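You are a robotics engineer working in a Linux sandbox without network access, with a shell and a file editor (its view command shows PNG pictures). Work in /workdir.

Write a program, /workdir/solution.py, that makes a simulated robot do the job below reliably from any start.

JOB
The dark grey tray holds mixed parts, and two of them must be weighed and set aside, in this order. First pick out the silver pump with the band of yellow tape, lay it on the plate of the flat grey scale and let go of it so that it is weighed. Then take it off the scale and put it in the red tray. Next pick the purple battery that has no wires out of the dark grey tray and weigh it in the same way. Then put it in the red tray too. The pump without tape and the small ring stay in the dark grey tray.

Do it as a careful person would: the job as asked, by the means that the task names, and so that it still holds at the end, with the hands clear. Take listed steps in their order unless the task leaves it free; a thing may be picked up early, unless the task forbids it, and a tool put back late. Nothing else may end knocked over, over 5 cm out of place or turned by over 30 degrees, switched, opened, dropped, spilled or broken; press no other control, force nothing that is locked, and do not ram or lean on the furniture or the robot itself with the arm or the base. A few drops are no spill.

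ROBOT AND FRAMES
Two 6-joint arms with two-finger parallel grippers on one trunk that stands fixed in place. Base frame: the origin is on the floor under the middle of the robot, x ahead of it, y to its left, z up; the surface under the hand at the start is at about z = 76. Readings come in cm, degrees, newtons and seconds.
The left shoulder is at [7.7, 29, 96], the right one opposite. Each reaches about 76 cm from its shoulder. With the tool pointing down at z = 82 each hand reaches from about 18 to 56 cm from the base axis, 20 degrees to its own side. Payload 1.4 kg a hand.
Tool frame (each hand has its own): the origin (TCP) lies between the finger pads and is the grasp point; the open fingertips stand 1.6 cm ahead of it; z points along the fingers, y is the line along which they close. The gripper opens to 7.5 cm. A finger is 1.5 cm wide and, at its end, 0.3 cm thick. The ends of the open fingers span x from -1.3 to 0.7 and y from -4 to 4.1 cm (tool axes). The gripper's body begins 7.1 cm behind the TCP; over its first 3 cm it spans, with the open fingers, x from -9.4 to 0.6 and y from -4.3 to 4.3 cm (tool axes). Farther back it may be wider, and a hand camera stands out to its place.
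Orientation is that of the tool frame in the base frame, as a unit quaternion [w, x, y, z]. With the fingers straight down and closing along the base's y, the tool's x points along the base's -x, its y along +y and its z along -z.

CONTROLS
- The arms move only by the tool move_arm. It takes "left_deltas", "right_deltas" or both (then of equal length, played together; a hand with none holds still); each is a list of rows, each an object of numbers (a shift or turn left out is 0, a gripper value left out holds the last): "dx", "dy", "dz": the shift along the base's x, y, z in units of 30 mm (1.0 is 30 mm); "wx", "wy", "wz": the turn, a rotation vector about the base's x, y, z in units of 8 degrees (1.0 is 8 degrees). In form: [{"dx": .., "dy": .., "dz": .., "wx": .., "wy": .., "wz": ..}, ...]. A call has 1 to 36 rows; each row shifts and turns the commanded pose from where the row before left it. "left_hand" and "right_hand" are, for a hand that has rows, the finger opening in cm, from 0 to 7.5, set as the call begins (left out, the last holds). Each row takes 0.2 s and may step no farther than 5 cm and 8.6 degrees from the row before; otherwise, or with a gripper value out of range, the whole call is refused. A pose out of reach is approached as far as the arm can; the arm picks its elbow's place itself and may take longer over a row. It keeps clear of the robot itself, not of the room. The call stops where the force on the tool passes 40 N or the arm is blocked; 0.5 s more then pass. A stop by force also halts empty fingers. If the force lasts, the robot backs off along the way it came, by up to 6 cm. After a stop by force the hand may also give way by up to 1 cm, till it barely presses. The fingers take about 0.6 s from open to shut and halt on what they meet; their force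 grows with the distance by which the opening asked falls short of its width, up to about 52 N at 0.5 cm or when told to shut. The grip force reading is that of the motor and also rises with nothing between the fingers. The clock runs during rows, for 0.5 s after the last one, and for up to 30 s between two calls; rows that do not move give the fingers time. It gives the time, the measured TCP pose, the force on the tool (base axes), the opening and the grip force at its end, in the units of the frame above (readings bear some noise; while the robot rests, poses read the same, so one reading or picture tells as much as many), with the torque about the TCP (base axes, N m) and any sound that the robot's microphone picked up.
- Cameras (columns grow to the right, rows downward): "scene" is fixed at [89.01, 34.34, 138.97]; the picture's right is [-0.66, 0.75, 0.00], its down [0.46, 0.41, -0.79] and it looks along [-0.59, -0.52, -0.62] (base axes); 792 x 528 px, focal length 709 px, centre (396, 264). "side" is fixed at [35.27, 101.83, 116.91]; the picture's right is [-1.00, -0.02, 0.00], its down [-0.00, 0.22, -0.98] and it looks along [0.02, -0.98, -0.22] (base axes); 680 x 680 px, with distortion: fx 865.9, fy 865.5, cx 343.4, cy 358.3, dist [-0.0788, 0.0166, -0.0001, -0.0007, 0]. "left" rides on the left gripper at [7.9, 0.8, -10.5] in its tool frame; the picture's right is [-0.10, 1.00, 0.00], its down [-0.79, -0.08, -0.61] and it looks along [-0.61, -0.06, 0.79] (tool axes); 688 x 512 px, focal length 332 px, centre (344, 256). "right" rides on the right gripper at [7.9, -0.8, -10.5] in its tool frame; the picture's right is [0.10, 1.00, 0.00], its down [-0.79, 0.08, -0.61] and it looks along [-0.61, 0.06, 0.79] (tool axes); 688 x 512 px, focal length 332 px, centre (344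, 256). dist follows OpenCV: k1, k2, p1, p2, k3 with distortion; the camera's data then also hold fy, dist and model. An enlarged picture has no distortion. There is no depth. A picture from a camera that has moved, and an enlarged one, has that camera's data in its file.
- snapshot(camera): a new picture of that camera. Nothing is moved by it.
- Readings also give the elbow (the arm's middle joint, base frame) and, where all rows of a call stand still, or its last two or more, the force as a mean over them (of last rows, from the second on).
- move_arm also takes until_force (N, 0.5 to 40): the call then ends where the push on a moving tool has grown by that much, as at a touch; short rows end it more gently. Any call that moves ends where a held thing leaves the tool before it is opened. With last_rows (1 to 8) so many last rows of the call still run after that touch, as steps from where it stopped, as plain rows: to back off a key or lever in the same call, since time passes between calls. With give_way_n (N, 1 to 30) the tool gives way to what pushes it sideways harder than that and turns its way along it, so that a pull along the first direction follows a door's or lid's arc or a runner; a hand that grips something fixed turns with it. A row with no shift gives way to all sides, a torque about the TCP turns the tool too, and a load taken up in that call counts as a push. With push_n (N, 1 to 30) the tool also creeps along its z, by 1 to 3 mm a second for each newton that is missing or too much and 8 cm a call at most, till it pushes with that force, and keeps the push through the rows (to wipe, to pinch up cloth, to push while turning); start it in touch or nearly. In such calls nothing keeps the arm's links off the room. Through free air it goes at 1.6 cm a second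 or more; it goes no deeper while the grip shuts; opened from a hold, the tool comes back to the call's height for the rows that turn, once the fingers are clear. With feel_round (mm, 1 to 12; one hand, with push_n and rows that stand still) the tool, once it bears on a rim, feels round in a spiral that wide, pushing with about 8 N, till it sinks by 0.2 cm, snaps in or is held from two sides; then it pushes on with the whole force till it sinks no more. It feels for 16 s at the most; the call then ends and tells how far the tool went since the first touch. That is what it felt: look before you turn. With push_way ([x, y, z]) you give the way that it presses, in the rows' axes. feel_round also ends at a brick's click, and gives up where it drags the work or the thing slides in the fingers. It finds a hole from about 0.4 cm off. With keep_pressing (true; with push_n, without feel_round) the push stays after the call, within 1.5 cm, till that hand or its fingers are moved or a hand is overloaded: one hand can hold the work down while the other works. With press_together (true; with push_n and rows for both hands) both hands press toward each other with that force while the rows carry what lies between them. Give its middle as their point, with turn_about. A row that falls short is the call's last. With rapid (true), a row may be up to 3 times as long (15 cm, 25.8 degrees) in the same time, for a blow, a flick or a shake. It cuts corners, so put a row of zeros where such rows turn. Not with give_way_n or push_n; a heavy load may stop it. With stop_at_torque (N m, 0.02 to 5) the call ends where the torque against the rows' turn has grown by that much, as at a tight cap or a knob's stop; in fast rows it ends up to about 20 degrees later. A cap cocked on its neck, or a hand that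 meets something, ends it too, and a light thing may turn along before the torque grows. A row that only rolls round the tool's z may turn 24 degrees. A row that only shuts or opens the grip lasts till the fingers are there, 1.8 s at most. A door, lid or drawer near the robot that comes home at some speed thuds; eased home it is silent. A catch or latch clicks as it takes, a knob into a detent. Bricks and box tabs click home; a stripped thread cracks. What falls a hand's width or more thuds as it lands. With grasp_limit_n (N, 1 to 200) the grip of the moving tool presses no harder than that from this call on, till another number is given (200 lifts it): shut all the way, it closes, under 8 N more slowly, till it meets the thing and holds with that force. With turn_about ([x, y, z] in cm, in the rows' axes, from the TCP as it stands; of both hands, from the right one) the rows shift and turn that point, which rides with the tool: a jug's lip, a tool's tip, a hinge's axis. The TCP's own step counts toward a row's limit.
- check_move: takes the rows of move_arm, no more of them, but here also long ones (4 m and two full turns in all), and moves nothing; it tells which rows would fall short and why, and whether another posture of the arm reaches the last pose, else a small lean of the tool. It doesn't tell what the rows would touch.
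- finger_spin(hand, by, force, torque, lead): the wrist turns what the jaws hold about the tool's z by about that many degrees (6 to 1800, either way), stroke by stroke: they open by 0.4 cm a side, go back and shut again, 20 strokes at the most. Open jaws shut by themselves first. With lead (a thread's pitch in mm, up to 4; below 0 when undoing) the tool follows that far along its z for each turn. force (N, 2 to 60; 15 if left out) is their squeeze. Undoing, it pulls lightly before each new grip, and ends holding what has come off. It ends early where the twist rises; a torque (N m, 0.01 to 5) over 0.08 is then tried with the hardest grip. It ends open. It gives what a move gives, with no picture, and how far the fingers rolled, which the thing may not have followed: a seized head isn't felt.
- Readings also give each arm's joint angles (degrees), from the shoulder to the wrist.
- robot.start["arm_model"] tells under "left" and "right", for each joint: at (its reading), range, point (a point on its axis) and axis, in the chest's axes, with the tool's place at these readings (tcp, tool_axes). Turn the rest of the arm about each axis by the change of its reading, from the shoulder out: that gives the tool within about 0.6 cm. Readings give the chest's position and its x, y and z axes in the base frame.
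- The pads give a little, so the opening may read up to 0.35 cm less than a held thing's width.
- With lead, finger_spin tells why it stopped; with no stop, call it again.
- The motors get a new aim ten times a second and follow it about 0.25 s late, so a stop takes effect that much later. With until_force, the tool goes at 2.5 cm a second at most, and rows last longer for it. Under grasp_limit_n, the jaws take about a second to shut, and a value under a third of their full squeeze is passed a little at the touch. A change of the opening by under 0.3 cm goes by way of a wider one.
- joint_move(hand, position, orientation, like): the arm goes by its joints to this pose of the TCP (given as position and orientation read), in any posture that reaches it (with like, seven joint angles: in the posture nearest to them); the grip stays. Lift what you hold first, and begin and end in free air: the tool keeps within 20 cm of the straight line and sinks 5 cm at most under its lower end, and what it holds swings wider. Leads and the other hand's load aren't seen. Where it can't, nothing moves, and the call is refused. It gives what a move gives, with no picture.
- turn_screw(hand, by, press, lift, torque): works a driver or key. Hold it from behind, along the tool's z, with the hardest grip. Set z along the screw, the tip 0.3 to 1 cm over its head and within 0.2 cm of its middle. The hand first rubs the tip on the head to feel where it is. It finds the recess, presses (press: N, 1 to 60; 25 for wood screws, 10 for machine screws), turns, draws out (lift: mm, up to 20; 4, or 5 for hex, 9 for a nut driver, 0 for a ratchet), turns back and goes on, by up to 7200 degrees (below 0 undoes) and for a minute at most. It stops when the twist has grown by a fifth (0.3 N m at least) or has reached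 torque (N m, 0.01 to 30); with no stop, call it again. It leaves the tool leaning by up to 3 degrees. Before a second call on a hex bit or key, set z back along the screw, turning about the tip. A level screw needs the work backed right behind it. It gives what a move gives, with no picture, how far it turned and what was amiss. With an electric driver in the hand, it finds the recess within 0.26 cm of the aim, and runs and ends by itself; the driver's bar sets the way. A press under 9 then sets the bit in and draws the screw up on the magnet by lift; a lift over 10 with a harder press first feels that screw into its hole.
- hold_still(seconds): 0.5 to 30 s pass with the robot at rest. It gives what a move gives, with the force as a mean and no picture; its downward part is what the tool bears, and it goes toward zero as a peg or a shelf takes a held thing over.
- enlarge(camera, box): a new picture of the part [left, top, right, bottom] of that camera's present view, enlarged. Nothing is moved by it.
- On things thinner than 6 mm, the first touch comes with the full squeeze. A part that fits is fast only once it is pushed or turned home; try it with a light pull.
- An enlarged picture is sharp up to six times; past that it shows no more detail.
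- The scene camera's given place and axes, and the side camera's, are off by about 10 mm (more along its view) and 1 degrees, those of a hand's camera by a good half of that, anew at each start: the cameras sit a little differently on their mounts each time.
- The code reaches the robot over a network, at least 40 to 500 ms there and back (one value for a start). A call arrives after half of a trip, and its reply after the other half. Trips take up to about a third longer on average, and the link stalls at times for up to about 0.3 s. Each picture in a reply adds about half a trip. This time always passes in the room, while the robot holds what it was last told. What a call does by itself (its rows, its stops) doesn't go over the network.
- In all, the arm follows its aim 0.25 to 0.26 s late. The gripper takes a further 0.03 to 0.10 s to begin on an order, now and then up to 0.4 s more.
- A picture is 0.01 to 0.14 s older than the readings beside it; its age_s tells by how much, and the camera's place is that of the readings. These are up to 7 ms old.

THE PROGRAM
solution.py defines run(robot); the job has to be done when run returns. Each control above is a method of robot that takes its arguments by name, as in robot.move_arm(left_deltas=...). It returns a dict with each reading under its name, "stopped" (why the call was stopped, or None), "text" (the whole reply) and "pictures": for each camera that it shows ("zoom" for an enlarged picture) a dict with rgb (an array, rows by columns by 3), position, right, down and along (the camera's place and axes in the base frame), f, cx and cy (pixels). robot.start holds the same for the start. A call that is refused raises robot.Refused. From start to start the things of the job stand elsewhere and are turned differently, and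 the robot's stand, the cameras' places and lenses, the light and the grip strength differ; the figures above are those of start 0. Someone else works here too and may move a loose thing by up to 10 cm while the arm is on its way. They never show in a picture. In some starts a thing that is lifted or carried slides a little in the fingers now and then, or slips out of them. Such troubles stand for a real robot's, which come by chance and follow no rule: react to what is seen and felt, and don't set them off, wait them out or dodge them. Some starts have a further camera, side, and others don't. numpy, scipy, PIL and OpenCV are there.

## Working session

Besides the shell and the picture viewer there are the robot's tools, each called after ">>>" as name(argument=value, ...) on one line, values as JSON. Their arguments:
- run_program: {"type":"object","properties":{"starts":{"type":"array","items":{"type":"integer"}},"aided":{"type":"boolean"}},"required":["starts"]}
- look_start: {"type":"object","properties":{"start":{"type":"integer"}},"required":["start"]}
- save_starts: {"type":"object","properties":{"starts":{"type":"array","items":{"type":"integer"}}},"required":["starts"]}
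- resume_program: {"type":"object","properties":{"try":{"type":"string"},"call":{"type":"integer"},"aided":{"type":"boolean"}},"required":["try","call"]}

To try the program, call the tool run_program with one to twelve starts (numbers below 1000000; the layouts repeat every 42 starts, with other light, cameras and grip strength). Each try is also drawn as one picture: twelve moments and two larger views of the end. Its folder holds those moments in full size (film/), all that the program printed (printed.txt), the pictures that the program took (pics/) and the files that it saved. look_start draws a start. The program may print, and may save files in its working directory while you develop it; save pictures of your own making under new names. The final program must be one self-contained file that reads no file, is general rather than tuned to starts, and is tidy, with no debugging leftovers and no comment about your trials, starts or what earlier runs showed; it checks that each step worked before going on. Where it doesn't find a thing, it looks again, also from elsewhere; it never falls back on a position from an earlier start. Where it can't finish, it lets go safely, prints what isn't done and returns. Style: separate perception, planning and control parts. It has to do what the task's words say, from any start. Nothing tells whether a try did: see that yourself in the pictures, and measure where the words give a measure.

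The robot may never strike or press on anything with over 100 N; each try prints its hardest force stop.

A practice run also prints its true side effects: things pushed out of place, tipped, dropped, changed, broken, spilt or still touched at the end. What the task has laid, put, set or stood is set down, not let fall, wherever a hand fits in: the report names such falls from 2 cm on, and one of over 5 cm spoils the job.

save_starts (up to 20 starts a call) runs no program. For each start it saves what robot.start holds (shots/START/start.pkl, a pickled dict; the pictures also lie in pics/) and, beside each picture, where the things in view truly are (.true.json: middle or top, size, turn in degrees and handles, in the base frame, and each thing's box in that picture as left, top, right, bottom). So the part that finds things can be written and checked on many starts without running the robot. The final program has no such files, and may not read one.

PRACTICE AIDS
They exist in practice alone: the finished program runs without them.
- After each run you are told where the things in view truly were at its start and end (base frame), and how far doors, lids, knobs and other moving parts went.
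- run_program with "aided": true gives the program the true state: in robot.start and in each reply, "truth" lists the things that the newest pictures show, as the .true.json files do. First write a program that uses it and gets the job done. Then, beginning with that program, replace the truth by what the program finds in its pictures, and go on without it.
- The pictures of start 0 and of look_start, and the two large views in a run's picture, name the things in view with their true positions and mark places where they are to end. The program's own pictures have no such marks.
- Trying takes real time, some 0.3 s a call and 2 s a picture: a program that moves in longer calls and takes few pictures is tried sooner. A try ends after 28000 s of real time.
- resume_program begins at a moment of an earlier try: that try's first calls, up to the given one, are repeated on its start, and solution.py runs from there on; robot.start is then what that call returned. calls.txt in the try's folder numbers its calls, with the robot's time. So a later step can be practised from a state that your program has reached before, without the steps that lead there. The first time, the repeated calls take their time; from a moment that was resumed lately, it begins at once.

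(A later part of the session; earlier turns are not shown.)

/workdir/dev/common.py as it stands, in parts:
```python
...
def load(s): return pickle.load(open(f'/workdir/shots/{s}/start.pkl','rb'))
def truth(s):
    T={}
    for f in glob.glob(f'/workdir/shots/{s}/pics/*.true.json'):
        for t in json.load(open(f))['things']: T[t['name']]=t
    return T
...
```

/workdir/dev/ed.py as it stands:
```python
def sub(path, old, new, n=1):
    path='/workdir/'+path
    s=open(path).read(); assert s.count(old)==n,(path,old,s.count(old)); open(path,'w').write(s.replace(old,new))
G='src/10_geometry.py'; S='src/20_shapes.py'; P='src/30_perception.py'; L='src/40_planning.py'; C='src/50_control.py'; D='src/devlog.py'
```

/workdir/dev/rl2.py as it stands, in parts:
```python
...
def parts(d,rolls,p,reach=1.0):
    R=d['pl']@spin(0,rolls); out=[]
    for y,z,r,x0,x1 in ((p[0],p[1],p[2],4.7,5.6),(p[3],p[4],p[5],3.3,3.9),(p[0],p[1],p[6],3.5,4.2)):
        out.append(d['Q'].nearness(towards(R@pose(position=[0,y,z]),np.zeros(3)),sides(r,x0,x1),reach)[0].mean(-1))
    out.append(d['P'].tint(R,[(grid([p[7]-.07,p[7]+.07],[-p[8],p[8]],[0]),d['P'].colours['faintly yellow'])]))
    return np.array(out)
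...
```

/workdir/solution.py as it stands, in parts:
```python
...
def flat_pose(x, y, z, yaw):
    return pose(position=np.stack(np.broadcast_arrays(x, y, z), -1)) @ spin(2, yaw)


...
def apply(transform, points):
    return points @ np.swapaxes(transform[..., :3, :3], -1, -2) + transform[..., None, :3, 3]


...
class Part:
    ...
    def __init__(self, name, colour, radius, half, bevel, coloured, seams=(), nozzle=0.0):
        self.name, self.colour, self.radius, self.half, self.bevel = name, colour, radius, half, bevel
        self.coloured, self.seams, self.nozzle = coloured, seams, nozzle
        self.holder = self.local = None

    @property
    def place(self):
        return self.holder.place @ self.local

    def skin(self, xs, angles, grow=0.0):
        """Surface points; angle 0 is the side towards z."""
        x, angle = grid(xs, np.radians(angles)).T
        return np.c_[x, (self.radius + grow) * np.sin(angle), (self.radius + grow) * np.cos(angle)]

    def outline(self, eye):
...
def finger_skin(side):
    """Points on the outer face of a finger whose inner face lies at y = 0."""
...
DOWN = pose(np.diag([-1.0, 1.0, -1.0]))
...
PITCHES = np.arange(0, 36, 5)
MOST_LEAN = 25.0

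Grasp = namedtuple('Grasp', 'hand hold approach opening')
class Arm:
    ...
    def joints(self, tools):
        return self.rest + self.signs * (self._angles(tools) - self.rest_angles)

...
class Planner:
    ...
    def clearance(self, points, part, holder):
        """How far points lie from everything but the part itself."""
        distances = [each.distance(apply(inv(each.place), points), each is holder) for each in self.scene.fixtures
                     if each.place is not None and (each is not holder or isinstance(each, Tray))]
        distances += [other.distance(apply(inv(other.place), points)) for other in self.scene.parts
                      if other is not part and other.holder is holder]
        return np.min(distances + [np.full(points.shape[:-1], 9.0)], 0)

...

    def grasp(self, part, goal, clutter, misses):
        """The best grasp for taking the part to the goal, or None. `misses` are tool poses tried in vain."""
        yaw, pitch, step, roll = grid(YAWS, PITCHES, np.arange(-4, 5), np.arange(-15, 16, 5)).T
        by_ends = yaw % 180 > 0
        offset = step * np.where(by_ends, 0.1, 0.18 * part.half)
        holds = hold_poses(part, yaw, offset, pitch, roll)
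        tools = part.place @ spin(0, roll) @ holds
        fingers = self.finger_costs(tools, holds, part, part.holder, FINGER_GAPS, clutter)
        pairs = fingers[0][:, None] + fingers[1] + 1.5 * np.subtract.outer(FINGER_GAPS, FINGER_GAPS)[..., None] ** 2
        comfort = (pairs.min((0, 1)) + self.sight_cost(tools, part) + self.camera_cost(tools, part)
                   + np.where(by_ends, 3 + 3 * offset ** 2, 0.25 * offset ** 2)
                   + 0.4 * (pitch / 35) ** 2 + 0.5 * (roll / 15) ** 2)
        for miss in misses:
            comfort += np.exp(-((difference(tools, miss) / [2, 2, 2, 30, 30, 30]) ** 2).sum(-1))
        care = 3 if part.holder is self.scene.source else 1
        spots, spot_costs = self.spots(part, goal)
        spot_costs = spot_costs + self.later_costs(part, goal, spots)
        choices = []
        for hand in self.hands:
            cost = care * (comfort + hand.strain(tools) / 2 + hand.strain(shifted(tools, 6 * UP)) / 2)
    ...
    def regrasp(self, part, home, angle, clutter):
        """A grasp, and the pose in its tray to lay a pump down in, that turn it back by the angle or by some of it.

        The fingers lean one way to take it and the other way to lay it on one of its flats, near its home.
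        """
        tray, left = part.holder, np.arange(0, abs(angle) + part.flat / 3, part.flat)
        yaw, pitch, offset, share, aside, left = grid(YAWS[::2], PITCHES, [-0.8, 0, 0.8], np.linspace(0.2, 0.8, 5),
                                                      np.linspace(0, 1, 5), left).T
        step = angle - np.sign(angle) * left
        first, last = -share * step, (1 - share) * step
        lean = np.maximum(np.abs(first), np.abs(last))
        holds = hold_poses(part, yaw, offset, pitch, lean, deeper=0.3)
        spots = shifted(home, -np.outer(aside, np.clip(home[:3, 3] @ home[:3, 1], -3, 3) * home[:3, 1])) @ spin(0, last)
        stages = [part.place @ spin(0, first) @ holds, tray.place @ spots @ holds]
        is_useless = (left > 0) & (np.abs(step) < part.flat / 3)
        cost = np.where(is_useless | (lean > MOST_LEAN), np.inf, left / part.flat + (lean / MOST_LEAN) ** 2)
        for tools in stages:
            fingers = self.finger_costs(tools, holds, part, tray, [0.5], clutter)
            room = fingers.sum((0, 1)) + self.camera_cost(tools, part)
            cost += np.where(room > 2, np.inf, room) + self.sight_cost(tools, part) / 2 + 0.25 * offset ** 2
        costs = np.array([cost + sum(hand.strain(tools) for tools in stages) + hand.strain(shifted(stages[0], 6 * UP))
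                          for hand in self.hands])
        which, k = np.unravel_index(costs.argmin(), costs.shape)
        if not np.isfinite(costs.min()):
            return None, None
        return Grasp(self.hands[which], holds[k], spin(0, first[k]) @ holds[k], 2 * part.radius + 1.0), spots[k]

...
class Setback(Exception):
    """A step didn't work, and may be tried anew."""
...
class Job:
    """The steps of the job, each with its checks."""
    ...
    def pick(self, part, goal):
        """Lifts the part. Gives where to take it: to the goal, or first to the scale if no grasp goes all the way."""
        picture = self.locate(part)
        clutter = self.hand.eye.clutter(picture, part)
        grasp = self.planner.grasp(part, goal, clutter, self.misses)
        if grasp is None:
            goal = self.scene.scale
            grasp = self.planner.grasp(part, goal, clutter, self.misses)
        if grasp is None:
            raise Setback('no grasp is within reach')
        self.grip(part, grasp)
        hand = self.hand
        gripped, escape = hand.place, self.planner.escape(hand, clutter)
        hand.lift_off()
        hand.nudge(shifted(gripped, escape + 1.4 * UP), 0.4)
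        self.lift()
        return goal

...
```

>>> run_program(starts=[212,215,216,217,219,222,224,226,229,239,234,213], aided=true)

```text
start 212: the program ran to its end; ended at 431 s after 308 calls; force stops 0; side effects: none; picture: runs/031_start212/film.png
truly, at the start (base frame, cm): yellow-taped pump middle [40.0, 14.5, 77.5], turned -4.0 degrees; bench scale pan top [49.8, 0.0, 77.8], turned -90.0 degrees; reject tray middle [28.1, -16.5, 78.0], turned 1.0 degrees; bare battery cell middle [45.4, 16.9, 77.0], turned -89.0 degrees; bare pump middle [39.4, 19.6, 77.5], turned 0.0 degrees; pump tray middle [40.0, 17.0, 78.0], turned -90.0 degrees; bench scale tare button middle [39.4, -5.5, 77.9], slid to -0.0 (shut 0.0, open 0.2); spare bottle collar middle [45.6, 21.1, 77.1], turned -90.0 degrees; bench scale middle [48.0, 0.0, 76.9], turned -90.0 degrees; charger power switch middle [52.6, 30.0, 80.5], turned to 0.0 degrees (shut 0.0, open 90.0); black cell lead middle [64.2, 10.6, 76.3]; laid-out set's battery cell middle [64.9, 6.5, 76.7], turned 90.0 degrees; red cell lead middle [65.6, 14.2, 76.4]; charger contact slide middle [59.0, 38.6, 81.4], slid to 1.6 (shut 0.0, open 1.6); black motor lead middle [67.9, 15.9, 76.9]; laid-out set's pump middle [68.9, 8.0, 77.2], turned -90.0 degrees
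truly, at the end (base frame, cm): yellow-taped pump middle [26.9, -16.8, 77.5], turned -88.0 degrees; bench scale pan top [49.8, 0.0, 77.8], turned -90.0 degrees; reject tray middle [28.1, -16.5, 78.0], turned 1.0 degrees; bare battery cell middle [30.2, -13.3, 77.0], turned -89.0 degrees; bare pump middle [39.4, 19.6, 77.5], turned 0.0 degrees; charger power switch middle [52.6, 30.0, 80.5], turned to 0.0 degrees (shut 0.0, open 90.0); spare bottle collar middle [45.6, 21.1, 77.1], turned -90.0 degrees; pump tray middle [40.0, 17.0, 78.0], turned -90.0 degrees; charger contact slide middle [59.0, 38.6, 81.4], slid to 1.6 (shut 0.0, open 1.6); bench scale tare button middle [39.4, -5.5, 77.9], slid to -0.0 (shut 0.0, open 0.2); lowest housing shell middle [58.8, -58.9, 76.9], turned -130.0 degrees
truly, parts that move: bench scale tare button slides from 0 (shut) to 2 (open) mm: -0 at the start, -0 to -0 on the way, -0 at the end; charger power switch turns from 0 (shut) to 90 (open) degrees: 0 at the start, 0 to 0 on the way, 0 at the end; charger contact slide slides from 0 (shut) to 16 (open) mm: 16 at the start, 16 to 16 on the way, 16 at the end; tester vent valve turns from 0 (shut) to 90 (open) degrees: 0 at the start, 0 to 0 on the way, 0 at the end; tester clamp slide slides from 0 (shut) to 20 (open) mm: 20 at the start, 20 to 20 on the way, 20 at the end

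start 215: the program ran to its end; ended at 479 s after 292 calls; force stops 0; side effects: none; picture: runs/031_start215/film.png
truly, at the start (base frame, cm): yellow-taped pump middle [50.0, 9.5, 77.5], turned -4.0 degrees; bench scale pan top [59.8, -5.0, 77.8], turned -90.0 degrees; reject tray middle [56.8, -29.0, 78.0], turned 61.0 degrees; bare battery cell middle [55.4, 11.9, 77.0], turned -89.0 degrees; bench scale tare button middle [49.4, -10.5, 77.9], slid to -0.0 (shut 0.0, open 0.2); bench scale middle [58.0, -5.0, 76.9], turned -90.0 degrees; pump tray middle [50.0, 12.0, 78.0], turned -90.0 degrees; bare pump middle [49.4, 14.6, 77.5], turned 0.0 degrees; tester vent valve middle [62.6, 46.3, 80.9], turned to 0.0 degrees (shut 0.0, open 90.0); tester run button middle [62.6, 51.7, 80.2], slid to -0.0 (shut 0.0, open 0.3); spare bottle collar middle [55.6, 16.1, 77.1], turned -90.0 degrees; charger power switch middle [62.6, 25.0, 80.5], turned to 0.0 degrees (shut 0.0, open 90.0)
truly, at the end (base frame, cm): yellow-taped pump middle [56.9, -30.7, 77.5], turned -32.0 degrees; bench scale pan top [59.8, -5.0, 77.8], turned -90.0 degrees; reject tray middle [56.8, -29.0, 78.0], turned 61.0 degrees; bare battery cell middle [60.3, -28.1, 77.0], turned -29.0 degrees; tester vent valve middle [62.6, 46.3, 80.9], turned to 0.0 degrees (shut 0.0, open 90.0); bare pump middle [49.4, 14.6, 77.5], turned 0.0 degrees; tester run button middle [62.6, 51.7, 80.2], slid to -0.0 (shut 0.0, open 0.3); pump tray middle [50.0, 12.0, 78.0], turned -90.0 degrees; charger power switch middle [62.6, 25.0, 80.5], turned to 0.0 degrees (shut 0.0, open 90.0); bench scale tare button middle [49.4, -10.5, 77.9], slid to -0.0 (shut 0.0, open 0.2); spare bottle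 collar middle [55.6, 16.1, 77.1], turned -90.0 degrees
truly, parts that move: bench scale tare button slides from 0 (shut) to 2 (open) mm: -0 at the start, -0 to -0 on the way, -0 at the end; tester vent valve turns from 0 (shut) to 90 (open) degrees: 0 at the start, 0 to 0 on the way, 0 at the end; tester run button slides from 0 (shut) to 3 (open) mm: -0 at the start, -0 to -0 on the way, -0 at the end; charger power switch turns from 0 (shut) to 90 (open) degrees: 0 at the start, 0 to 0 on the way, 0 at the end; counter zero button slides from 0 (shut) to 3 (open) mm: -0 at the start, -0 to -0 on the way, -0 at the end; red stop button slides from 0 (shut) to 3 (open) mm: -0 at the start, -0 to -0 on the way, -0 at the end; green start button slides from 0 (shut) to 3 (open) mm: -0 at the start, -0 to -0 on the way, -0 at the end; charger contact slide slides from 0 (shut) to 16 (open) mm: 16 at the start, 16 to 16 on the way, 16 at the end

start 216: the program ran to its end; ended at 491 s after 288 calls; force stops 0; side effects: none; picture: runs/031_start216/film.png
truly, at the start (base frame, cm): yellow-taped pump middle [45.0, 14.5, 77.5], turned -4.0 degrees; bench scale pan top [54.8, 0.0, 77.8], turned -90.0 degrees; reject tray middle [57.7, -18.5, 78.0], turned -67.0 degrees; bare battery cell middle [50.4, 16.9, 77.0], turned -89.0 degrees; bench scale tare button middle [44.4, -5.5, 77.9], slid to -0.0 (shut 0.0, open 0.2); bare pump middle [44.4, 19.6, 77.5], turned 0.0 degrees; pump tray middle [45.0, 17.0, 78.0], turned -90.0 degrees; spare bottle collar middle [50.6, 21.1, 77.1], turned -90.0 degrees; bench scale middle [53.0, 0.0, 76.9], turned -90.0 degrees; charger power switch middle [57.6, 30.0, 80.5], turned to 0.0 degrees (shut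 0.0, open 90.0); laid-out set's intake weight middle [69.9, -10.8, 76.7], turned 90.0 degrees
truly, at the end (base frame, cm): yellow-taped pump middle [57.8, -17.4, 77.5], turned 23.0 degrees; bench scale pan top [54.8, 0.0, 77.8], turned -90.0 degrees; reject tray middle [57.7, -18.5, 78.0], turned -67.0 degrees; bare battery cell middle [56.8, -21.7, 77.0], turned -157.0 degrees; bare pump middle [44.4, 19.6, 77.5], turned 0.0 degrees; pump tray middle [45.0, 17.0, 78.0], turned -90.0 degrees; tester vent valve middle [57.6, 51.3, 80.9], turned to 0.0 degrees (shut 0.0, open 90.0); charger power switch middle [57.6, 30.0, 80.5], turned to 0.0 degrees (shut 0.0, open 90.0); spare bottle collar middle [50.6, 21.1, 77.1], turned -90.0 degrees; tester run button middle [57.6, 56.7, 80.2], slid to -0.0 (shut 0.0, open 0.3); charger contact slide middle [64.0, 38.6, 81.4], slid to 1.6 (shut 0.0, open 1.6); bench scale tare button middle [44.4, -5.5, 77.9], slid to -0.0 (shut 0.0, open 0.2)
truly, parts that move: bench scale tare button slides from 0 (shut) to 2 (open) mm: -0 at the start, -0 to -0 on the way, -0 at the end; charger power switch turns from 0 (shut) to 90 (open) degrees: 0 at the start, 0 to 0 on the way, 0 at the end; tester vent valve turns from 0 (shut) to 90 (open) degrees: 0 at the start, 0 to 0 on the way, 0 at the end; tester run button slides from 0 (shut) to 3 (open) mm: -0 at the start, -0 to -0 on the way, -0 at the end; charger contact slide slides from 0 (shut) to 16 (open) mm: 16 at the start, 16 to 16 on the way, 16 at the end; green start button slides from 0 (shut) to 3 (open) mm: -0 at the start, -0 to -0 on the way, -0 at the end; red stop button slides from 0 (shut) to 3 (open) mm: -0 at the start, -0 to -0 on the way, -0 at the end;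 line mains switch turns from 0 (shut) to 90 (open) degrees: 90 at the start, 90 to 90 on the way, 90 at the end
Trying anew with the bare battery: it is not where it was

start 217: the program ran to its end; ended at 503 s after 267 calls; force stops 0; side effects: none; picture: runs/031_start217/film.png
truly, at the start (base frame, cm): yellow-taped pump middle [28.6, 35.0, 77.5], turned 41.0 degrees; bench scale pan top [45.8, 31.7, 77.8], turned -45.0 degrees; reject tray middle [41.6, 2.2, 78.0], turned -178.0 degrees; bare battery cell middle [30.8, 40.5, 77.0], turned -44.0 degrees; pump tray middle [26.9, 36.8, 78.0], turned -45.0 degrees; bare pump middle [24.6, 38.2, 77.5], turned 45.0 degrees; spare bottle collar middle [27.9, 43.6, 77.1], turned -45.0 degrees; charger power switch middle [26.6, 54.9, 80.5], turned to 0.0 degrees (shut 0.0, open 90.0); bench scale middle [44.5, 30.4, 76.9], turned -45.0 degrees; bench scale tare button middle [42.4, 20.4, 77.9], slid to -0.0 (shut 0.0, open 0.2); black cell lead middle [48.5, 49.4, 76.3]; red cell lead middle [46.9, 52.9, 76.4]; laid-out set's battery cell middle [51.9, 46.9, 76.7], turned 135.0 degrees; charger contact slide middle [25.0, 65.5, 81.4], slid to 1.6 (shut 0.0, open 1.6); black motor lead middle [47.4, 55.7, 76.9]; laid-out set's pump middle [53.7, 50.9, 77.2], turned -45.0 degrees
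truly, at the end (base frame, cm): yellow-taped pump middle [40.6, 2.0, 77.5], turned -87.0 degrees; bench scale pan top [45.8, 31.7, 77.8], turned -45.0 degrees; reject tray middle [41.6, 2.2, 78.0], turned -178.0 degrees; bare battery cell middle [44.0, 4.6, 77.0], turned -87.0 degrees; spare bottle collar middle [27.9, 43.6, 77.1], turned -45.0 degrees; bare pump middle [24.6, 38.2, 77.5], turned 45.0 degrees; pump tray middle [26.9, 36.8, 78.0], turned -45.0 degrees; charger power switch middle [26.6, 54.9, 80.5], turned to 0.0 degrees (shut 0.0, open 90.0); charger contact slide middle [25.0, 65.5, 81.4], slid to 1.6 (shut 0.0, open 1.6); bench scale middle [44.5, 30.4, 76.9], turned -45.0 degrees; red cell lead middle [46.9, 52.9, 76.4]; black cell lead middle [48.5, 49.4, 76.3]; black motor lead middle [47.4, 55.7, 76.9]; bench scale tare button middle [42.4, 20.4, 77.9], slid to -0.0 (shut 0.0, open 0.2); laid-out set's switch panel middle [44.9, 59.0, 76.4], turned 45.0 degrees; laid-out set's battery cell middle [51.9, 46.9, 76.7], turned 135.0 degrees
truly, parts that move: charger power switch turns from 0 (shut) to 90 (open) degrees: 0 at the start, 0 to 0 on the way, 0 at the end; bench scale tare button slides from 0 (shut) to 2 (open) mm: -0 at the start, -0 to -0 on the way, -0 at the end; charger contact slide slides from 0 (shut) to 16 (open) mm: 16 at the start, 16 to 16 on the way, 16 at the end

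start 219: the program ran to its end; ended at 383 s after 270 calls; force stops 0; side effects: none; picture: runs/031_start219/film.png
truly, at the start (base frame, cm): yellow-taped pump middle [45.0, 14.5, 77.5], turned -4.0 degrees; bench scale pan top [54.8, 0.0, 77.8], turned -90.0 degrees; reject tray middle [48.7, -21.3, 78.0], turned 141.0 degrees; bare battery cell middle [50.4, 16.9, 77.0], turned -89.0 degrees; bench scale tare button middle [44.4, -5.5, 77.9], slid to -0.0 (shut 0.0, open 0.2); bare pump middle [44.4, 19.6, 77.5], turned 0.0 degrees; pump tray middle [45.0, 17.0, 78.0], turned -90.0 degrees; spare bottle collar middle [50.6, 21.1, 77.1], turned -90.0 degrees; bench scale middle [53.0, 0.0, 76.9], turned -90.0 degrees; charger power switch middle [57.6, 30.0, 80.5], turned to 0.0 degrees (shut 0.0, open 90.0)
truly, at the end (base frame, cm): yellow-taped pump middle [47.7, -19.7, 77.5], turned 52.0 degrees; bench scale pan top [54.8, 0.0, 77.8], turned -90.0 degrees; reject tray middle [48.7, -21.3, 78.0], turned 141.0 degrees; bare battery cell middle [49.2, -24.7, 77.0], turned -129.0 degrees; bare pump middle [44.4, 19.6, 77.5], turned 0.0 degrees; pump tray middle [45.0, 17.0, 78.0], turned -90.0 degrees; charger power switch middle [57.6, 30.0, 80.5], turned to 0.0 degrees (shut 0.0, open 90.0); spare bottle collar middle [50.6, 21.1, 77.1], turned -90.0 degrees; charger contact slide middle [64.0, 38.6, 81.4], slid to 1.6 (shut 0.0, open 1.6); bench scale tare button middle [44.4, -5.5, 77.9], slid to -0.0 (shut 0.0, open 0.2)
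truly, parts that move: bench scale tare button slides from 0 (shut) to 2 (open) mm: -0 at the start, -0 to -0 on the way, -0 at the end; charger power switch turns from 0 (shut) to 90 (open) degrees: 0 at the start, 0 to 0 on the way, 0 at the end; tester vent valve turns from 0 (shut) to 90 (open) degrees: 0 at the start, 0 to 0 on the way, 0 at the end; tester run button slides from 0 (shut) to 3 (open) mm: -0 at the start, -0 to -0 on the way, -0 at the end; charger contact slide slides from 0 (shut) to 16 (open) mm: 16 at the start, 16 to 16 on the way, 16 at the end; counter zero button slides from 0 (shut) to 3 (open) mm: -0 at the start, -0 to -0 on the way, -0 at the end

start 222: the program ran to its end; ended at 379 s after 275 calls; force stops 0; side effects: none; picture: runs/031_start222/film.png
truly, at the start (base frame, cm): yellow-taped pump middle [28.6, 35.0, 77.5], turned 41.0 degrees; bench scale pan top [45.8, 31.7, 77.8], turned -45.0 degrees; reject tray middle [45.3, 3.6, 78.0], turned -86.0 degrees; bare battery cell middle [30.8, 40.5, 77.0], turned -44.0 degrees; spare bottle collar middle [27.9, 43.6, 77.1], turned -45.0 degrees; pump tray middle [26.9, 36.8, 78.0], turned -45.0 degrees; bare pump middle [24.6, 38.2, 77.5], turned 45.0 degrees; charger power switch middle [26.6, 54.9, 80.5], turned to 0.0 degrees (shut 0.0, open 90.0); bench scale middle [44.5, 30.4, 76.9], turned -45.0 degrees; black cell lead middle [48.5, 49.4, 76.3]; red cell lead middle [46.9, 52.9, 76.4]; charger contact slide middle [25.0, 65.5, 81.4], slid to 1.6 (shut 0.0, open 1.6); bench scale tare button middle [42.4, 20.4, 77.9], slid to -0.0 (shut 0.0, open 0.2); laid-out set's battery cell middle [51.9, 46.9, 76.7], turned 135.0 degrees; black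 motor lead middle [47.4, 55.7, 76.9]; laid-out set's switch panel middle [44.9, 59.0, 76.4], turned 45.0 degrees
truly, at the end (base frame, cm): yellow-taped pump middle [45.5, 4.5, 77.5], turned 4.0 degrees; bench scale pan top [45.8, 31.7, 77.8], turned -45.0 degrees; reject tray middle [45.3, 3.6, 78.0], turned -86.0 degrees; bare battery cell middle [44.4, 1.1, 77.0], turned 3.0 degrees; bare pump middle [24.6, 38.2, 77.5], turned 45.0 degrees; pump tray middle [26.9, 36.8, 78.0], turned -45.0 degrees; spare bottle collar middle [27.9, 43.6, 77.1], turned -45.0 degrees; charger power switch middle [26.6, 54.9, 80.5], turned to 0.0 degrees (shut 0.0, open 90.0); bench scale middle [44.5, 30.4, 76.9], turned -45.0 degrees; charger contact slide middle [25.0, 65.5, 81.4], slid to 1.6 (shut 0.0, open 1.6); bench scale tare button middle [42.4, 20.4, 77.9], slid to -0.0 (shut 0.0, open 0.2); black cell lead middle [48.5, 49.4, 76.3]; red cell lead middle [46.9, 52.9, 76.4]; black motor lead middle [47.4, 55.7, 76.9]; laid-out set's battery cell middle [51.9, 46.9, 76.7], turned 135.0 degrees; laid-out set's switch panel middle [44.9, 59.0, 76.4], turned 45.0 degrees
truly, parts that move: charger power switch turns from 0 (shut) to 90 (open) degrees: 0 at the start, 0 to 0 on the way, 0 at the end; charger contact slide slides from 0 (shut) to 16 (open) mm: 16 at the start, 16 to 16 on the way, 16 at the end; bench scale tare button slides from 0 (shut) to 2 (open) mm: -0 at the start, -0 to -0 on the way, -0 at the end

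start 224: the program ran to its end; ended at 421 s after 289 calls; force stops 0; side effects: none; picture: runs/031_start224/film.png
truly, at the start (base frame, cm): yellow-taped pump middle [40.0, 4.5, 77.5], turned -4.0 degrees; bench scale pan top [49.8, -10.0, 77.8], turned -90.0 degrees; reject tray middle [40.9, -28.9, 78.0], turned -14.0 degrees; bare battery cell middle [45.4, 6.9, 77.0], turned -89.0 degrees; bench scale tare button middle [39.4, -15.5, 77.9], slid to -0.0 (shut 0.0, open 0.2); bench scale middle [48.0, -10.0, 76.9], turned -90.0 degrees; tester vent valve middle [52.6, 41.3, 80.9], turned to 0.0 degrees (shut 0.0, open 90.0); tester run button middle [52.6, 46.7, 80.2], slid to -0.0 (shut 0.0, open 0.3); pump tray middle [40.0, 7.0, 78.0], turned -90.0 degrees; charger contact slide middle [59.0, 28.6, 81.4], slid to 1.6 (shut 0.0, open 1.6); charger power switch middle [52.6, 20.0, 80.5], turned to 0.0 degrees (shut 0.0, open 90.0); tester clamp slide middle [60.2, 56.4, 81.9], slid to 2.0 (shut 0.0, open 2.0); bare pump middle [39.4, 9.6, 77.5], turned 0.0 degrees; laid-out set's intake weight middle [64.9, -20.8, 76.7], turned 90.0 degrees; intake tube middle [65.7, -15.7, 76.8]; laid-out set's bottle collar middle [66.7, -10.9, 77.4], turned 143.0 degrees
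truly, at the end (base frame, cm): yellow-taped pump middle [39.6, -28.4, 77.5], turned 76.0 degrees; bench scale pan top [49.8, -10.0, 77.8], turned -90.0 degrees; reject tray middle [40.9, -28.9, 78.0], turned -14.0 degrees; bare battery cell middle [42.6, -31.8, 77.0], turned -104.0 degrees; tester vent valve middle [52.6, 41.3, 80.9], turned to 0.0 degrees (shut 0.0, open 90.0); tester run button middle [52.6, 46.7, 80.2], slid to -0.0 (shut 0.0, open 0.3); bench scale tare button middle [39.4, -15.5, 77.9], slid to -0.0 (shut 0.0, open 0.2); charger power switch middle [52.6, 20.0, 80.5], turned to 0.0 degrees (shut 0.0, open 90.0); charger contact slide middle [59.0, 28.6, 81.4], slid to 1.6 (shut 0.0, open 1.6); bare pump middle [39.4, 9.6, 77.5], turned 0.0 degrees; tester clamp slide middle [60.2, 56.4, 81.9], slid to 2.0 (shut 0.0, open 2.0); spare bottle collar middle [45.6, 11.1, 77.1], turned -90.0 degrees; pump tray middle [40.0, 7.0, 78.0], turned -90.0 degrees; bench scale middle [48.0, -10.0, 76.9], turned -90.0 degrees
truly, parts that move: bench scale tare button slides from 0 (shut) to 2 (open) mm: -0 at the start, -0 to -0 on the way, -0 at the end; tester vent valve turns from 0 (shut) to 90 (open) degrees: 0 at the start, 0 to 0 on the way, 0 at the end; tester run button slides from 0 (shut) to 3 (open) mm: -0 at the start, -0 to -0 on the way, -0 at the end; charger contact slide slides from 0 (shut) to 16 (open) mm: 16 at the start, 16 to 16 on the way, 16 at the end; charger power switch turns from 0 (shut) to 90 (open) degrees: 0 at the start, 0 to 0 on the way, 0 at the end; tester clamp slide slides from 0 (shut) to 20 (open) mm: 20 at the start, 20 to 20 on the way, 20 at the end
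Trying anew with the taped pump: it is not where it was

start 226: the program ran to its end; ended at 453 s after 304 calls; force stops 0; side effects: none; picture: runs/031_start226/film.png
truly, at the start (base frame, cm): yellow-taped pump middle [50.0, 14.5, 77.5], turned -4.0 degrees; bench scale pan top [59.8, 0.0, 77.8], turned -90.0 degrees; reject tray middle [60.9, -21.5, 78.0], turned 117.0 degrees; bare battery cell middle [55.4, 16.9, 77.0], turned -89.0 degrees; bare pump middle [49.4, 19.6, 77.5], turned 0.0 degrees; bench scale tare button middle [49.4, -5.5, 77.9], slid to -0.0 (shut 0.0, open 0.2); pump tray middle [50.0, 17.0, 78.0], turned -90.0 degrees; spare bottle collar middle [55.6, 21.1, 77.1], turned -90.0 degrees; bench scale middle [58.0, 0.0, 76.9], turned -90.0 degrees; charger power switch middle [62.6, 30.0, 80.5], turned to 0.0 degrees (shut 0.0, open 90.0)
truly, at the end (base frame, cm): yellow-taped pump middle [61.0, -20.4, 77.5], turned 25.0 degrees; bench scale pan top [59.8, 0.0, 77.8], turned -90.0 degrees; reject tray middle [60.9, -21.5, 78.0], turned 117.0 degrees; bare battery cell middle [59.8, -24.7, 77.0], turned 26.0 degrees; bare pump middle [49.4, 19.6, 77.5], turned 0.0 degrees; pump tray middle [50.0, 17.0, 78.0], turned -90.0 degrees; spare bottle collar middle [55.6, 21.1, 77.1], turned -90.0 degrees; tester vent valve middle [62.6, 51.3, 80.9], turned to 0.0 degrees (shut 0.0, open 90.0); charger power switch middle [62.6, 30.0, 80.5], turned to 0.0 degrees (shut 0.0, open 90.0); tester run button middle [62.6, 56.7, 80.2], slid to -0.0 (shut 0.0, open 0.3); charger contact slide middle [69.0, 38.6, 81.4], slid to 1.6 (shut 0.0, open 1.6)
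truly, parts that move: bench scale tare button slides from 0 (shut) to 2 (open) mm: -0 at the start, -0 to -0 on the way, -0 at the end; charger power switch turns from 0 (shut) to 90 (open) degrees: 0 at the start, 0 to 0 on the way, 0 at the end; tester vent valve turns from 0 (shut) to 90 (open) degrees: 0 at the start, 0 to 0 on the way, 0 at the end; tester run button slides from 0 (shut) to 3 (open) mm: -0 at the start, -0 to -0 on the way, -0 at the end; charger contact slide slides from 0 (shut) to 16 (open) mm: 16 at the start, 16 to 16 on the way, 16 at the end; red stop button slides from 0 (shut) to 3 (open) mm: -0 at the start, -0 to -0 on the way, -0 at the end; green start button slides from 0 (shut) to 3 (open) mm: -0 at the start, -0 to -0 on the way, -0 at the end; counter zero button slides from 0 (shut) to 3 (open) mm: -0 at the start, -0 to -0 on the way, -0 at the end

start 229: the program ran to its end; ended at 436 s after 280 calls; force stops 0; side effects: none; picture: runs/031_start229/film.png
truly, at the start (base frame, cm): yellow-taped pump middle [45.0, 19.5, 77.5], turned -4.0 degrees; bench scale pan top [54.8, 5.0, 77.8], turned -90.0 degrees; reject tray middle [40.8, -23.8, 78.0], turned 78.0 degrees; bare battery cell middle [50.4, 21.9, 77.0], turned -89.0 degrees; bare pump middle [44.4, 24.6, 77.5], turned 0.0 degrees; pump tray middle [45.0, 22.0, 78.0], turned -90.0 degrees; bench scale tare button middle [44.4, -0.5, 77.9], slid to -0.0 (shut 0.0, open 0.2); spare bottle collar middle [50.6, 26.1, 77.1], turned -90.0 degrees; charger power switch middle [57.6, 35.0, 80.5], turned to 0.0 degrees (shut 0.0, open 90.0); bench scale middle [53.0, 5.0, 76.9], turned -90.0 degrees; charger contact slide middle [64.0, 43.6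, 81.4], slid to 1.6 (shut 0.0, open 1.6); black cell lead middle [69.2, 15.6, 76.3]; red cell lead middle [70.6, 19.2, 76.4]; laid-out set's battery cell middle [69.9, 11.5, 76.7], turned 90.0 degrees; laid-out set's intake weight middle [69.9, -5.8, 76.7], turned 90.0 degrees
truly, at the end (base frame, cm): yellow-taped pump middle [41.3, -25.3, 77.5], turned -13.0 degrees; bench scale pan top [54.8, 5.0, 77.8], turned -90.0 degrees; reject tray middle [40.8, -23.8, 78.0], turned 78.0 degrees; bare battery cell middle [43.7, -22.0, 77.0], turned 168.0 degrees; bare pump middle [44.4, 24.6, 77.5], turned 0.0 degrees; pump tray middle [45.0, 22.0, 78.0], turned -90.0 degrees; spare bottle collar middle [50.6, 26.1, 77.1], turned -90.0 degrees; charger power switch middle [57.6, 35.0, 80.5], turned to 0.0 degrees (shut 0.0, open 90.0); charger contact slide middle [64.0, 43.6, 81.4], slid to 1.6 (shut 0.0, open 1.6)
truly, parts that move: bench scale tare button slides from 0 (shut) to 2 (open) mm: -0 at the start, -0 to -0 on the way, -0 at the end; charger power switch turns from 0 (shut) to 90 (open) degrees: 0 at the start, 0 to 0 on the way, 0 at the end; charger contact slide slides from 0 (shut) to 16 (open) mm: 16 at the start, 16 to 16 on the way, 16 at the end; tester vent valve turns from 0 (shut) to 90 (open) degrees: 0 at the start, 0 to 0 on the way, 0 at the end; tester run button slides from 0 (shut) to 3 (open) mm: -0 at the start, -0 to -0 on the way, -0 at the end

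start 239: the program ran to its end; ended at 427 s after 287 calls; force stops 0; side effects: none; picture: runs/031_start239/film.png
truly, at the start (base frame, cm): yellow-taped pump middle [50.0, 9.5, 77.5], turned -4.0 degrees; bench scale pan top [59.8, -5.0, 77.8], turned -90.0 degrees; reject tray middle [48.9, -26.0, 78.0], turned 125.0 degrees; bare battery cell middle [55.4, 11.9, 77.0], turned -89.0 degrees; bench scale tare button middle [49.4, -10.5, 77.9], slid to -0.0 (shut 0.0, open 0.2); bench scale middle [58.0, -5.0, 76.9], turned -90.0 degrees; tester vent valve middle [62.6, 46.3, 80.9], turned to 0.0 degrees (shut 0.0, open 90.0); tester run button middle [62.6, 51.7, 80.2], slid to -0.0 (shut 0.0, open 0.3); pump tray middle [50.0, 12.0, 78.0], turned -90.0 degrees; bare pump middle [49.4, 14.6, 77.5], turned 0.0 degrees; charger power switch middle [62.6, 25.0, 80.5], turned to 0.0 degrees (shut 0.0, open 90.0)
truly, at the end (base frame, cm): yellow-taped pump middle [48.8, -24.8, 77.5], turned 35.0 degrees; bench scale pan top [59.8, -5.0, 77.8], turned -90.0 degrees; reject tray middle [48.9, -26.0, 78.0], turned 125.0 degrees; bare battery cell middle [48.2, -29.6, 77.0], turned -145.0 degrees; bare pump middle [49.4, 14.6, 77.5], turned 0.0 degrees; tester vent valve middle [62.6, 46.3, 80.9], turned to 0.0 degrees (shut 0.0, open 90.0); tester run button middle [62.6, 51.7, 80.2], slid to -0.0 (shut 0.0, open 0.3); pump tray middle [50.0, 12.0, 78.0], turned -90.0 degrees; charger power switch middle [62.6, 25.0, 80.5], turned to 0.0 degrees (shut 0.0, open 90.0); bench scale tare button middle [49.4, -10.5, 77.9], slid to -0.0 (shut 0.0, open 0.2); spare bottle collar middle [55.6, 16.1, 77.1], turned -90.0 degrees
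truly, parts that move: bench scale tare button slides from 0 (shut) to 2 (open) mm: -0 at the start, -0 to -0 on the way, -0 at the end; tester vent valve turns from 0 (shut) to 90 (open) degrees: 0 at the start, 0 to 0 on the way, 0 at the end; tester run button slides from 0 (shut) to 3 (open) mm: -0 at the start, -0 to -0 on the way, -0 at the end; charger power switch turns from 0 (shut) to 90 (open) degrees: 0 at the start, 0 to 0 on the way, 0 at the end; charger contact slide slides from 0 (shut) to 16 (open) mm: 16 at the start, 16 to 16 on the way, 16 at the end

start 234: the program ran to its end; ended at 401 s after 290 calls; force stops 0; side effects: none; picture: runs/031_start234/film.png
truly, at the start (base frame, cm): yellow-taped pump middle [50.0, 9.5, 77.5], turned -4.0 degrees; bench scale pan top [59.8, -5.0, 77.8], turned -90.0 degrees; reject tray middle [54.3, -33.4, 78.0], turned -8.0 degrees; bare battery cell middle [55.4, 11.9, 77.0], turned -89.0 degrees; bare pump middle [49.4, 14.6, 77.5], turned 0.0 degrees; pump tray middle [50.0, 12.0, 78.0], turned -90.0 degrees; bench scale tare button middle [49.4, -10.5, 77.9], slid to -0.0 (shut 0.0, open 0.2); spare bottle collar middle [55.6, 16.1, 77.1], turned -90.0 degrees; bench scale middle [58.0, -5.0, 76.9], turned -90.0 degrees; charger power switch middle [62.6, 25.0, 80.5], turned to 0.0 degrees (shut 0.0, open 90.0)
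truly, at the end (base frame, cm): yellow-taped pump middle [56.0, -33.0, 77.5], turned 67.0 degrees; bench scale pan top [59.8, -5.0, 77.8], turned -90.0 degrees; reject tray middle [54.3, -33.4, 78.0], turned -8.0 degrees; bare battery cell middle [52.0, -30.7, 77.0], turned 82.0 degrees; bare pump middle [49.4, 14.6, 77.5], turned 0.0 degrees; pump tray middle [50.0, 12.0, 78.0], turned -90.0 degrees; charger power switch middle [62.6, 25.0, 80.5], turned to 0.0 degrees (shut 0.0, open 90.0); bench scale tare button middle [49.4, -10.5, 77.9], slid to -0.0 (shut 0.0, open 0.2); spare bottle collar middle [55.6, 16.1, 77.1], turned -90.0 degrees
truly, parts that move: bench scale tare button slides from 0 (shut) to 2 (open) mm: -0 at the start, -0 to -0 on the way, -0 at the end; charger power switch turns from 0 (shut) to 90 (open) degrees: 0 at the start, 0 to 0 on the way, 0 at the end; tester vent valve turns from 0 (shut) to 90 (open) degrees: 0 at the start, 0 to 0 on the way, 0 at the end; tester run button slides from 0 (shut) to 3 (open) mm: -0 at the start, -0 to -0 on the way, -0 at the end; counter zero button slides from 0 (shut) to 3 (open) mm: -0 at the start, -0 to -0 on the way, -0 at the end; red stop button slides from 0 (shut) to 3 (open) mm: -0 at the start, -0 to -0 on the way, -0 at the end; charger contact slide slides from 0 (shut) to 16 (open) mm: 16 at the start, 16 to 16 on the way, 16 at the end; green start button slides from 0 (shut) to 3 (open) mm: -0 at the start, -0 to -0 on the way, -0 at the end

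start 213: the program ran to its end; ended at 413 s after 284 calls; force stops 0; side effects: none; picture: runs/031_start213/film.png
truly, at the start (base frame, cm): yellow-taped pump middle [50.0, 9.5, 77.5], turned -4.0 degrees; bench scale pan top [59.8, -5.0, 77.8], turned -90.0 degrees; reject tray middle [49.5, -29.4, 78.0], turned 154.0 degrees; bare battery cell middle [55.4, 11.9, 77.0], turned -89.0 degrees; bench scale tare button middle [49.4, -10.5, 77.9], slid to -0.0 (shut 0.0, open 0.2); tester vent valve middle [62.6, 46.3, 80.9], turned to 0.0 degrees (shut 0.0, open 90.0); tester run button middle [62.6, 51.7, 80.2], slid to -0.0 (shut 0.0, open 0.3); bench scale middle [58.0, -5.0, 76.9], turned -90.0 degrees; bare pump middle [49.4, 14.6, 77.5], turned 0.0 degrees; pump tray middle [50.0, 12.0, 78.0], turned -90.0 degrees; charger power switch middle [62.6, 25.0, 80.5], turned to 0.0 degrees (shut 0.0, open 90.0)
truly, at the end (base frame, cm): yellow-taped pump middle [48.9, -28.6, 77.5], turned 64.0 degrees; bench scale pan top [59.8, -5.0, 77.8], turned -90.0 degrees; reject tray middle [49.5, -29.4, 78.0], turned 154.0 degrees; bare battery cell middle [50.5, -33.0, 77.0], turned 64.0 degrees; bare pump middle [49.4, 14.6, 77.5], turned 0.0 degrees; tester vent valve middle [62.6, 46.3, 80.9], turned to 0.0 degrees (shut 0.0, open 90.0); tester run button middle [62.6, 51.7, 80.2], slid to -0.0 (shut 0.0, open 0.3); bench scale tare button middle [49.4, -10.5, 77.9], slid to -0.0 (shut 0.0, open 0.2); pump tray middle [50.0, 12.0, 78.0], turned -90.0 degrees; charger power switch middle [62.6, 25.0, 80.5], turned to 0.0 degrees (shut 0.0, open 90.0); spare bottle collar middle [55.6, 16.1, 77.1], turned -90.0 degrees
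truly, parts that move: bench scale tare button slides from 0 (shut) to 2 (open) mm: -0 at the start, -0 to -0 on the way, -0 at the end; tester vent valve turns from 0 (shut) to 90 (open) degrees: 0 at the start, 0 to 0 on the way, 0 at the end; tester run button slides from 0 (shut) to 3 (open) mm: -0 at the start, -0 to -0 on the way, -0 at the end; charger power switch turns from 0 (shut) to 90 (open) degrees: 0 at the start, 0 to 0 on the way, 0 at the end; charger contact slide slides from 0 (shut) to 16 (open) mm: 16 at the start, 16 to 16 on the way, 16 at the end; counter zero button slides from 0 (shut) to 3 (open) mm: -0 at the start, -0 to -0 on the way, -0 at the end; red stop button slides from 0 (shut) to 3 (open) mm: -0 at the start, -0 to -0 on the way, -0 at the end
```

```bash
cd /workdir/dev; cat > aud.py <<'E'
import sys,glob,re
for pat in sys.argv[1:]:
  for d in sorted(glob.glob(f'/workdir/runs/{pat}_start*')):
    L=open(d+'/log.txt').read().split('\n'); out=[]; last=None
    for k,l in enumerate(L):
        if '> rests_on' in l:
            t0=float(l.split()[0])
            for m in L[k+1:]:
                if re.search(r'> (deliver|rests_on|pick)|END|sweep',m): break
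                if 'track_part' in m: last=m
            tr=re.search(r'TRUE \((\S+) (\S+) (\S+)',last) if last else None
            out.append('%s>%s %.0fs %s'%(l.split()[3][:3],l.split()[5][:3],float(m.split()[0])-t0,tr and ','.join(x[:-1] for x in tr.groups())))
    print(d[-8:],' | '.join(out))
E
python3 aud.py 031 | cut -c1-200
cat > sl.py <<'E'
import sys,glob,re
for d in sorted(glob.glob('/workdir/runs/0*_start*')):
    try: L=open(d+'/log.txt').read().split('\n')
    except: continue
    for k,l in enumerate(L):
        if 'SETBACK' in l and ('left the tool' in l or 'slipped out' in l):
            ph=[m for m in L[:k] if '> deliver' in m][-1].split('deliver')[1]
            g=[m for m in L[:k] if 'PLAN grasp' in m]
            yaw=re.search(r'yaw(\S+)',g[-1]).group(1) if g else ''
            nx=next((m for m in L[k:] if 'detect_part' in m and "('" in m),'')
            r=re.search(r"\('([^']*)', '\((\S+) (\S+) (\S+)",nx)
            print(d.split('/')[-1],ph,'yaw',yaw,r and r.groups())
E
python3 sl.py | cut -c1-130 | tail -40
```

```text
start212 tap>sca 7s -0.4,-0.6,3.0 | tap>red 13s 1.0,1.2,1.5 | bar>sca 10s 0.9,1.3,2.5 | bar>red 8s 3.1,-2.1,1.0 | tap>red 12s 1.0,1.2,1.5
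start213 tap>sca 8s 1.1,4.3,3.0 | tap>red 9s -0.8,0.8,1.5 | bar>sca 15s -1.4,1.7,2.5 | bar>red 8s -2.8,-2.4,1.0 | tap>red 14s -0.8,0.8,1.5
start215 tap>sca 9s 1.4,3.0,3.0 | tap>red 9s 0.3,1.3,1.5 | bar>sca 9s -0.3,3.6,2.5 | bar>red 9s -2.6,-2.4,1.0 | tap>red 16s 0.3,1.3,1.5
start216 tap>sca 10s 1.2,-1.3,3.0 | tap>red 9s -0.7,0.9,1.5 | bar>sca 11s -0.6,-1.2,2.5 | bar>red 9s -2.0,-2.5,1.0 | tap>red 16s -0.7,0.9,1.5
start217 tap>sca 12s 0.6,-1.0,3.0 | tap>red 10s 1.1,1.0,1.5 | bar>sca 10s 0.8,-0.4,2.5 | bar>red 10s 2.3,-2.4,1.0 | tap>red 14s 1.1,1.0,1.5
start219 tap>sca 8s 2.6,-1.3,3.0 | tap>red 8s -0.7,1.8,1.5 | bar>sca 10s -0.6,1.1,2.5 | bar>red 8s -2.3,-2.5,1.0 | tap>red 13s -0.6,1.7,1.5
start222 tap>sca 6s 0.7,0.9,3.0 | tap>red 11s -1.0,0.8,1.5 | bar>sca 8s 0.7,-0.4,2.5 | bar>red 11s -1.0,-2.4,1.0 | tap>red 12s -1.0,0.8,1.5
start224 tap>sca 8s 0.9,-0.9,3.0 | tap>red 8s -1.1,1.3,1.5 | bar>sca 14s -0.6,1.4,2.5 | bar>red 8s -2.4,-2.3,1.0 | tap>red 12s -1.1,1.3,1.5
start226 tap>sca 9s 1.3,-1.5,3.0 | tap>red 8s -0.7,0.9,1.5 | bar>sca 10s -1.9,2.3,2.5 | bar>red 8s -2.4,-2.3,1.0 | tap>red 15s -0.7,0.9,1.5
start229 tap>sca 10s 0.8,0.2,3.0 | tap>red 8s 0.4,1.3,1.5 | bar>sca 11s -1.5,-2.4,2.5 | bar>red 8s -2.4,-2.3,1.0 | tap>red 14s 0.4,1.3,1.5
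start234 tap>sca 8s 1.0,3.0,3.0 | tap>red 8s -0.6,-1.2,1.5 | bar>sca 9s -0.8,3.7,2.5 | bar>red 8s 2.3,2.6,1.0 | tap>red 13s -0.6,-1.2,1.5
start239 tap>sca 8s 1.4,2.0,3.0 | tap>red 8s -0.6,1.0,1.5 | bar>sca 10s -1.8,1.3,2.5 | bar>red 7s -2.6,-2.5,1.0 | tap>red 14s -0.6,1.0,1.5
007_start0  taped pump red tray yaw -0.0 ('bench', '49.91', '-16.55', '1.20')
010_start12  taped pump scale yaw -0.0 ('dark grey tray', '-3.89', '-2.02', '1.50')
015_start12  taped pump scale yaw -0.0 ('dark grey tray', '-3.09', '-3.89', '1.50')
021_start24  taped pump scale yaw 0.0 ('dark grey tray', '1.01', '-2.54', '1.50')
022_start4  taped pump scale yaw -0.0 ('bench', '45.04', '0.08', '1.20')
025_start46  bare battery scale yaw 0.0 ('dark grey tray', '3.99', '-3.62', '1.02')
025_start64  bare battery scale yaw 180.0 ('dark grey tray', '5.47', '-2.05', '1.02')
028_start71  taped pump red tray yaw -0.0 ('scale', '-7.33', '-3.20', '3.00')
029_start87  taped pump red tray yaw 0.0 ('bench', '68.09', '-19.49', '1.21')
029_start87  bare battery red tray yaw -0.0 None
029_start88  taped pump scale yaw 90.0 ('bench', '45.53', '0.17', '1.20')
030_start126  taped pump red tray yaw -90.0 ('bench', '53.30', '-15.63', '1.20')
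030_start126  taped pump red tray yaw -90.0 ('red tray', '-2.50', '-0.39', '1.50')
030_start126  taped pump red tray yaw -0.0 ('red tray', '0.19', '-1.44', '1.50')
030_start129  taped pump scale yaw 0.0 ('dark grey tray', '-3.54', '-3.63', '1.50')
030_start130  taped pump scale yaw 90.0 ('bench', '46.28', '-0.32', '1.20')
```

```bash
cd /workdir/dev; cat > /tmp/e.py <<'E'
from ed import *
sub(S,'''        self.holder = self.local = None

    @property
    def place(self):
        return self.holder.place @ self.local
''','''        self.holder = self.local = None

    @property
    def place(self):
        return self.holder.place @ self.local

    @property
    def most_lean(self):
        """How far open fingers on both sides of it can lean before the lower one meets the floor."""
        return np.degrees(np.arcsin((self.radius - 0.15) / (self.radius + 0.87)))
''')
sub(L,'''MOST_LEAN = 25.0
''','''EASY_LEAN, TURNING_LEAN = 15.0, 25.0
''')
sub(L,'''(lean > MOST_LEAN), np.inf, left / part.flat + (lean / MOST_LEAN) ** 2)''','''(lean > TURNING_LEAN), np.inf, left / part.flat + (lean / TURNING_LEAN) ** 2)''')
sub(L,'''    def grasp(self, part, goal, clutter, misses):
''','''    def grasp(self, part, goal, lean, clutter, misses):
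''')
sub(L,'''np.arange(-4, 5), np.arange(-15, 16, 5)).T''','''np.arange(-4, 5), np.linspace(-lean, lean, 7)).T''')
sub(L,'''0.5 * (roll / 15) ** 2)''','''0.5 * (roll / EASY_LEAN) ** 2)''')
sub(C,'''        grasp = self.planner.grasp(part, goal, clutter, self.misses)
        if grasp is None:
            goal = self.scene.scale
            grasp = self.planner.grasp(part, goal, clutter, self.misses)
        if grasp is None:
            raise Setback('no grasp is within reach')
''','''        for goal, lean in ((goal, EASY_LEAN), (self.scene.scale, EASY_LEAN), (self.scene.scale, part.most_lean)):
            if grasp := self.planner.grasp(part, goal, lean, clutter, self.misses):
                break
        else:
            raise Setback('no grasp is within reach')
''')
E
PYTHONPATH=.:$PYTHONPATH python3 /tmp/e.py; python3 build.py dev; cat ../src/droptest.py >> ../solution.py; awk 'length>120{print FILENAME":"FNR": "$0}' ../src/[1-5]0*.py; grep -n "grasp(" t5.py
cat > /tmp/r2.py <<'E'
from common import *; from sol import *; import sol,types
np.set_printoptions(precision=1,suppress=True,linewidth=220)
def ori(T):
    R = T[:3, :3] @ DOWN[:3, :3]; y, r, p = Rotation.from_matrix(R).as_euler('ZXY', degrees=True); return '[%.1f %.1f %.1f y%.0f r%.0f p%.0f]' % (*T[:3, 3], y, r, -p)
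s=9; S=load(s); T=truth(s); J=Job(types.SimpleNamespace(start=S)); sc=J.scene; part=sc.parts[0]
for n,f in (('pump tray',sc.source),('bench scale',sc.scale),('reject tray',sc.target)): f.place=flat_pose(*T[n]['centre'][:2],76,T[n]['yaw']+90)
part.holder=Bench
for x,y,yaw in ((66.5,0.7,90),(65.3,0.7,90),(68,0,70),(68.5,-3,105),(68,2,20),(70,-3,105)):
    part.local=flat_pose(x,y,1.2,yaw)
    g=J.planner.grasp(part,sc.scale,part.most_lean,[],[])
    if g:
        tool=part.place@g.approach
        pts=np.vstack([finger_skin(sd)+[0,sd*g.opening/2,0] for sd in (1,-1)])
        print(x,y,yaw,g.hand.name,ori(g.approach),'%.2f'%g.opening,g.hand.arm.joints(tool),'clear %.2f'%J.planner.clearance(apply(tool,pts),part,Bench).min(),'low %.2f'%(apply(tool,pts)[:,2].min()-76))
    else: print(x,y,yaw,None)
E
PYTHONPATH=.:$PYTHONPATH python3 /tmp/r2.py
```

```text
15:            t0=time.time(); g=J.planner.grasp(p,goal,cl if p.holder is sc.source else cl[:0],[])
66.5 0.7 90 right [-2.0 0.6 1.4 y-0 r-30 p30] 2.94 [ 25.2  74.   40.4  26.4  74.6 -67.6] clear 0.03 low 0.24
65.3 0.7 90 right [-0.9 0.6 1.4 y-0 r-30 p30] 2.94 [ 26.7  71.3  45.9  23.2  75.6 -66.4] clear -0.62 low 0.24
68 0 70 right [-1.6 0.7 1.3 y0 r-30 p35] 3.09 [ 26.9  74.5  41.6  19.1  84.9 -50.8] clear 0.30 low 0.16
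68.5 -3 105 None
68 2 20 left [-1.0 0.8 1.3 y0 r-30 p35] 3.54 [22.8 72.4 45.9 16.8 94.9 50.6] clear 0.43 low 0.01
70 -3 105 None
```

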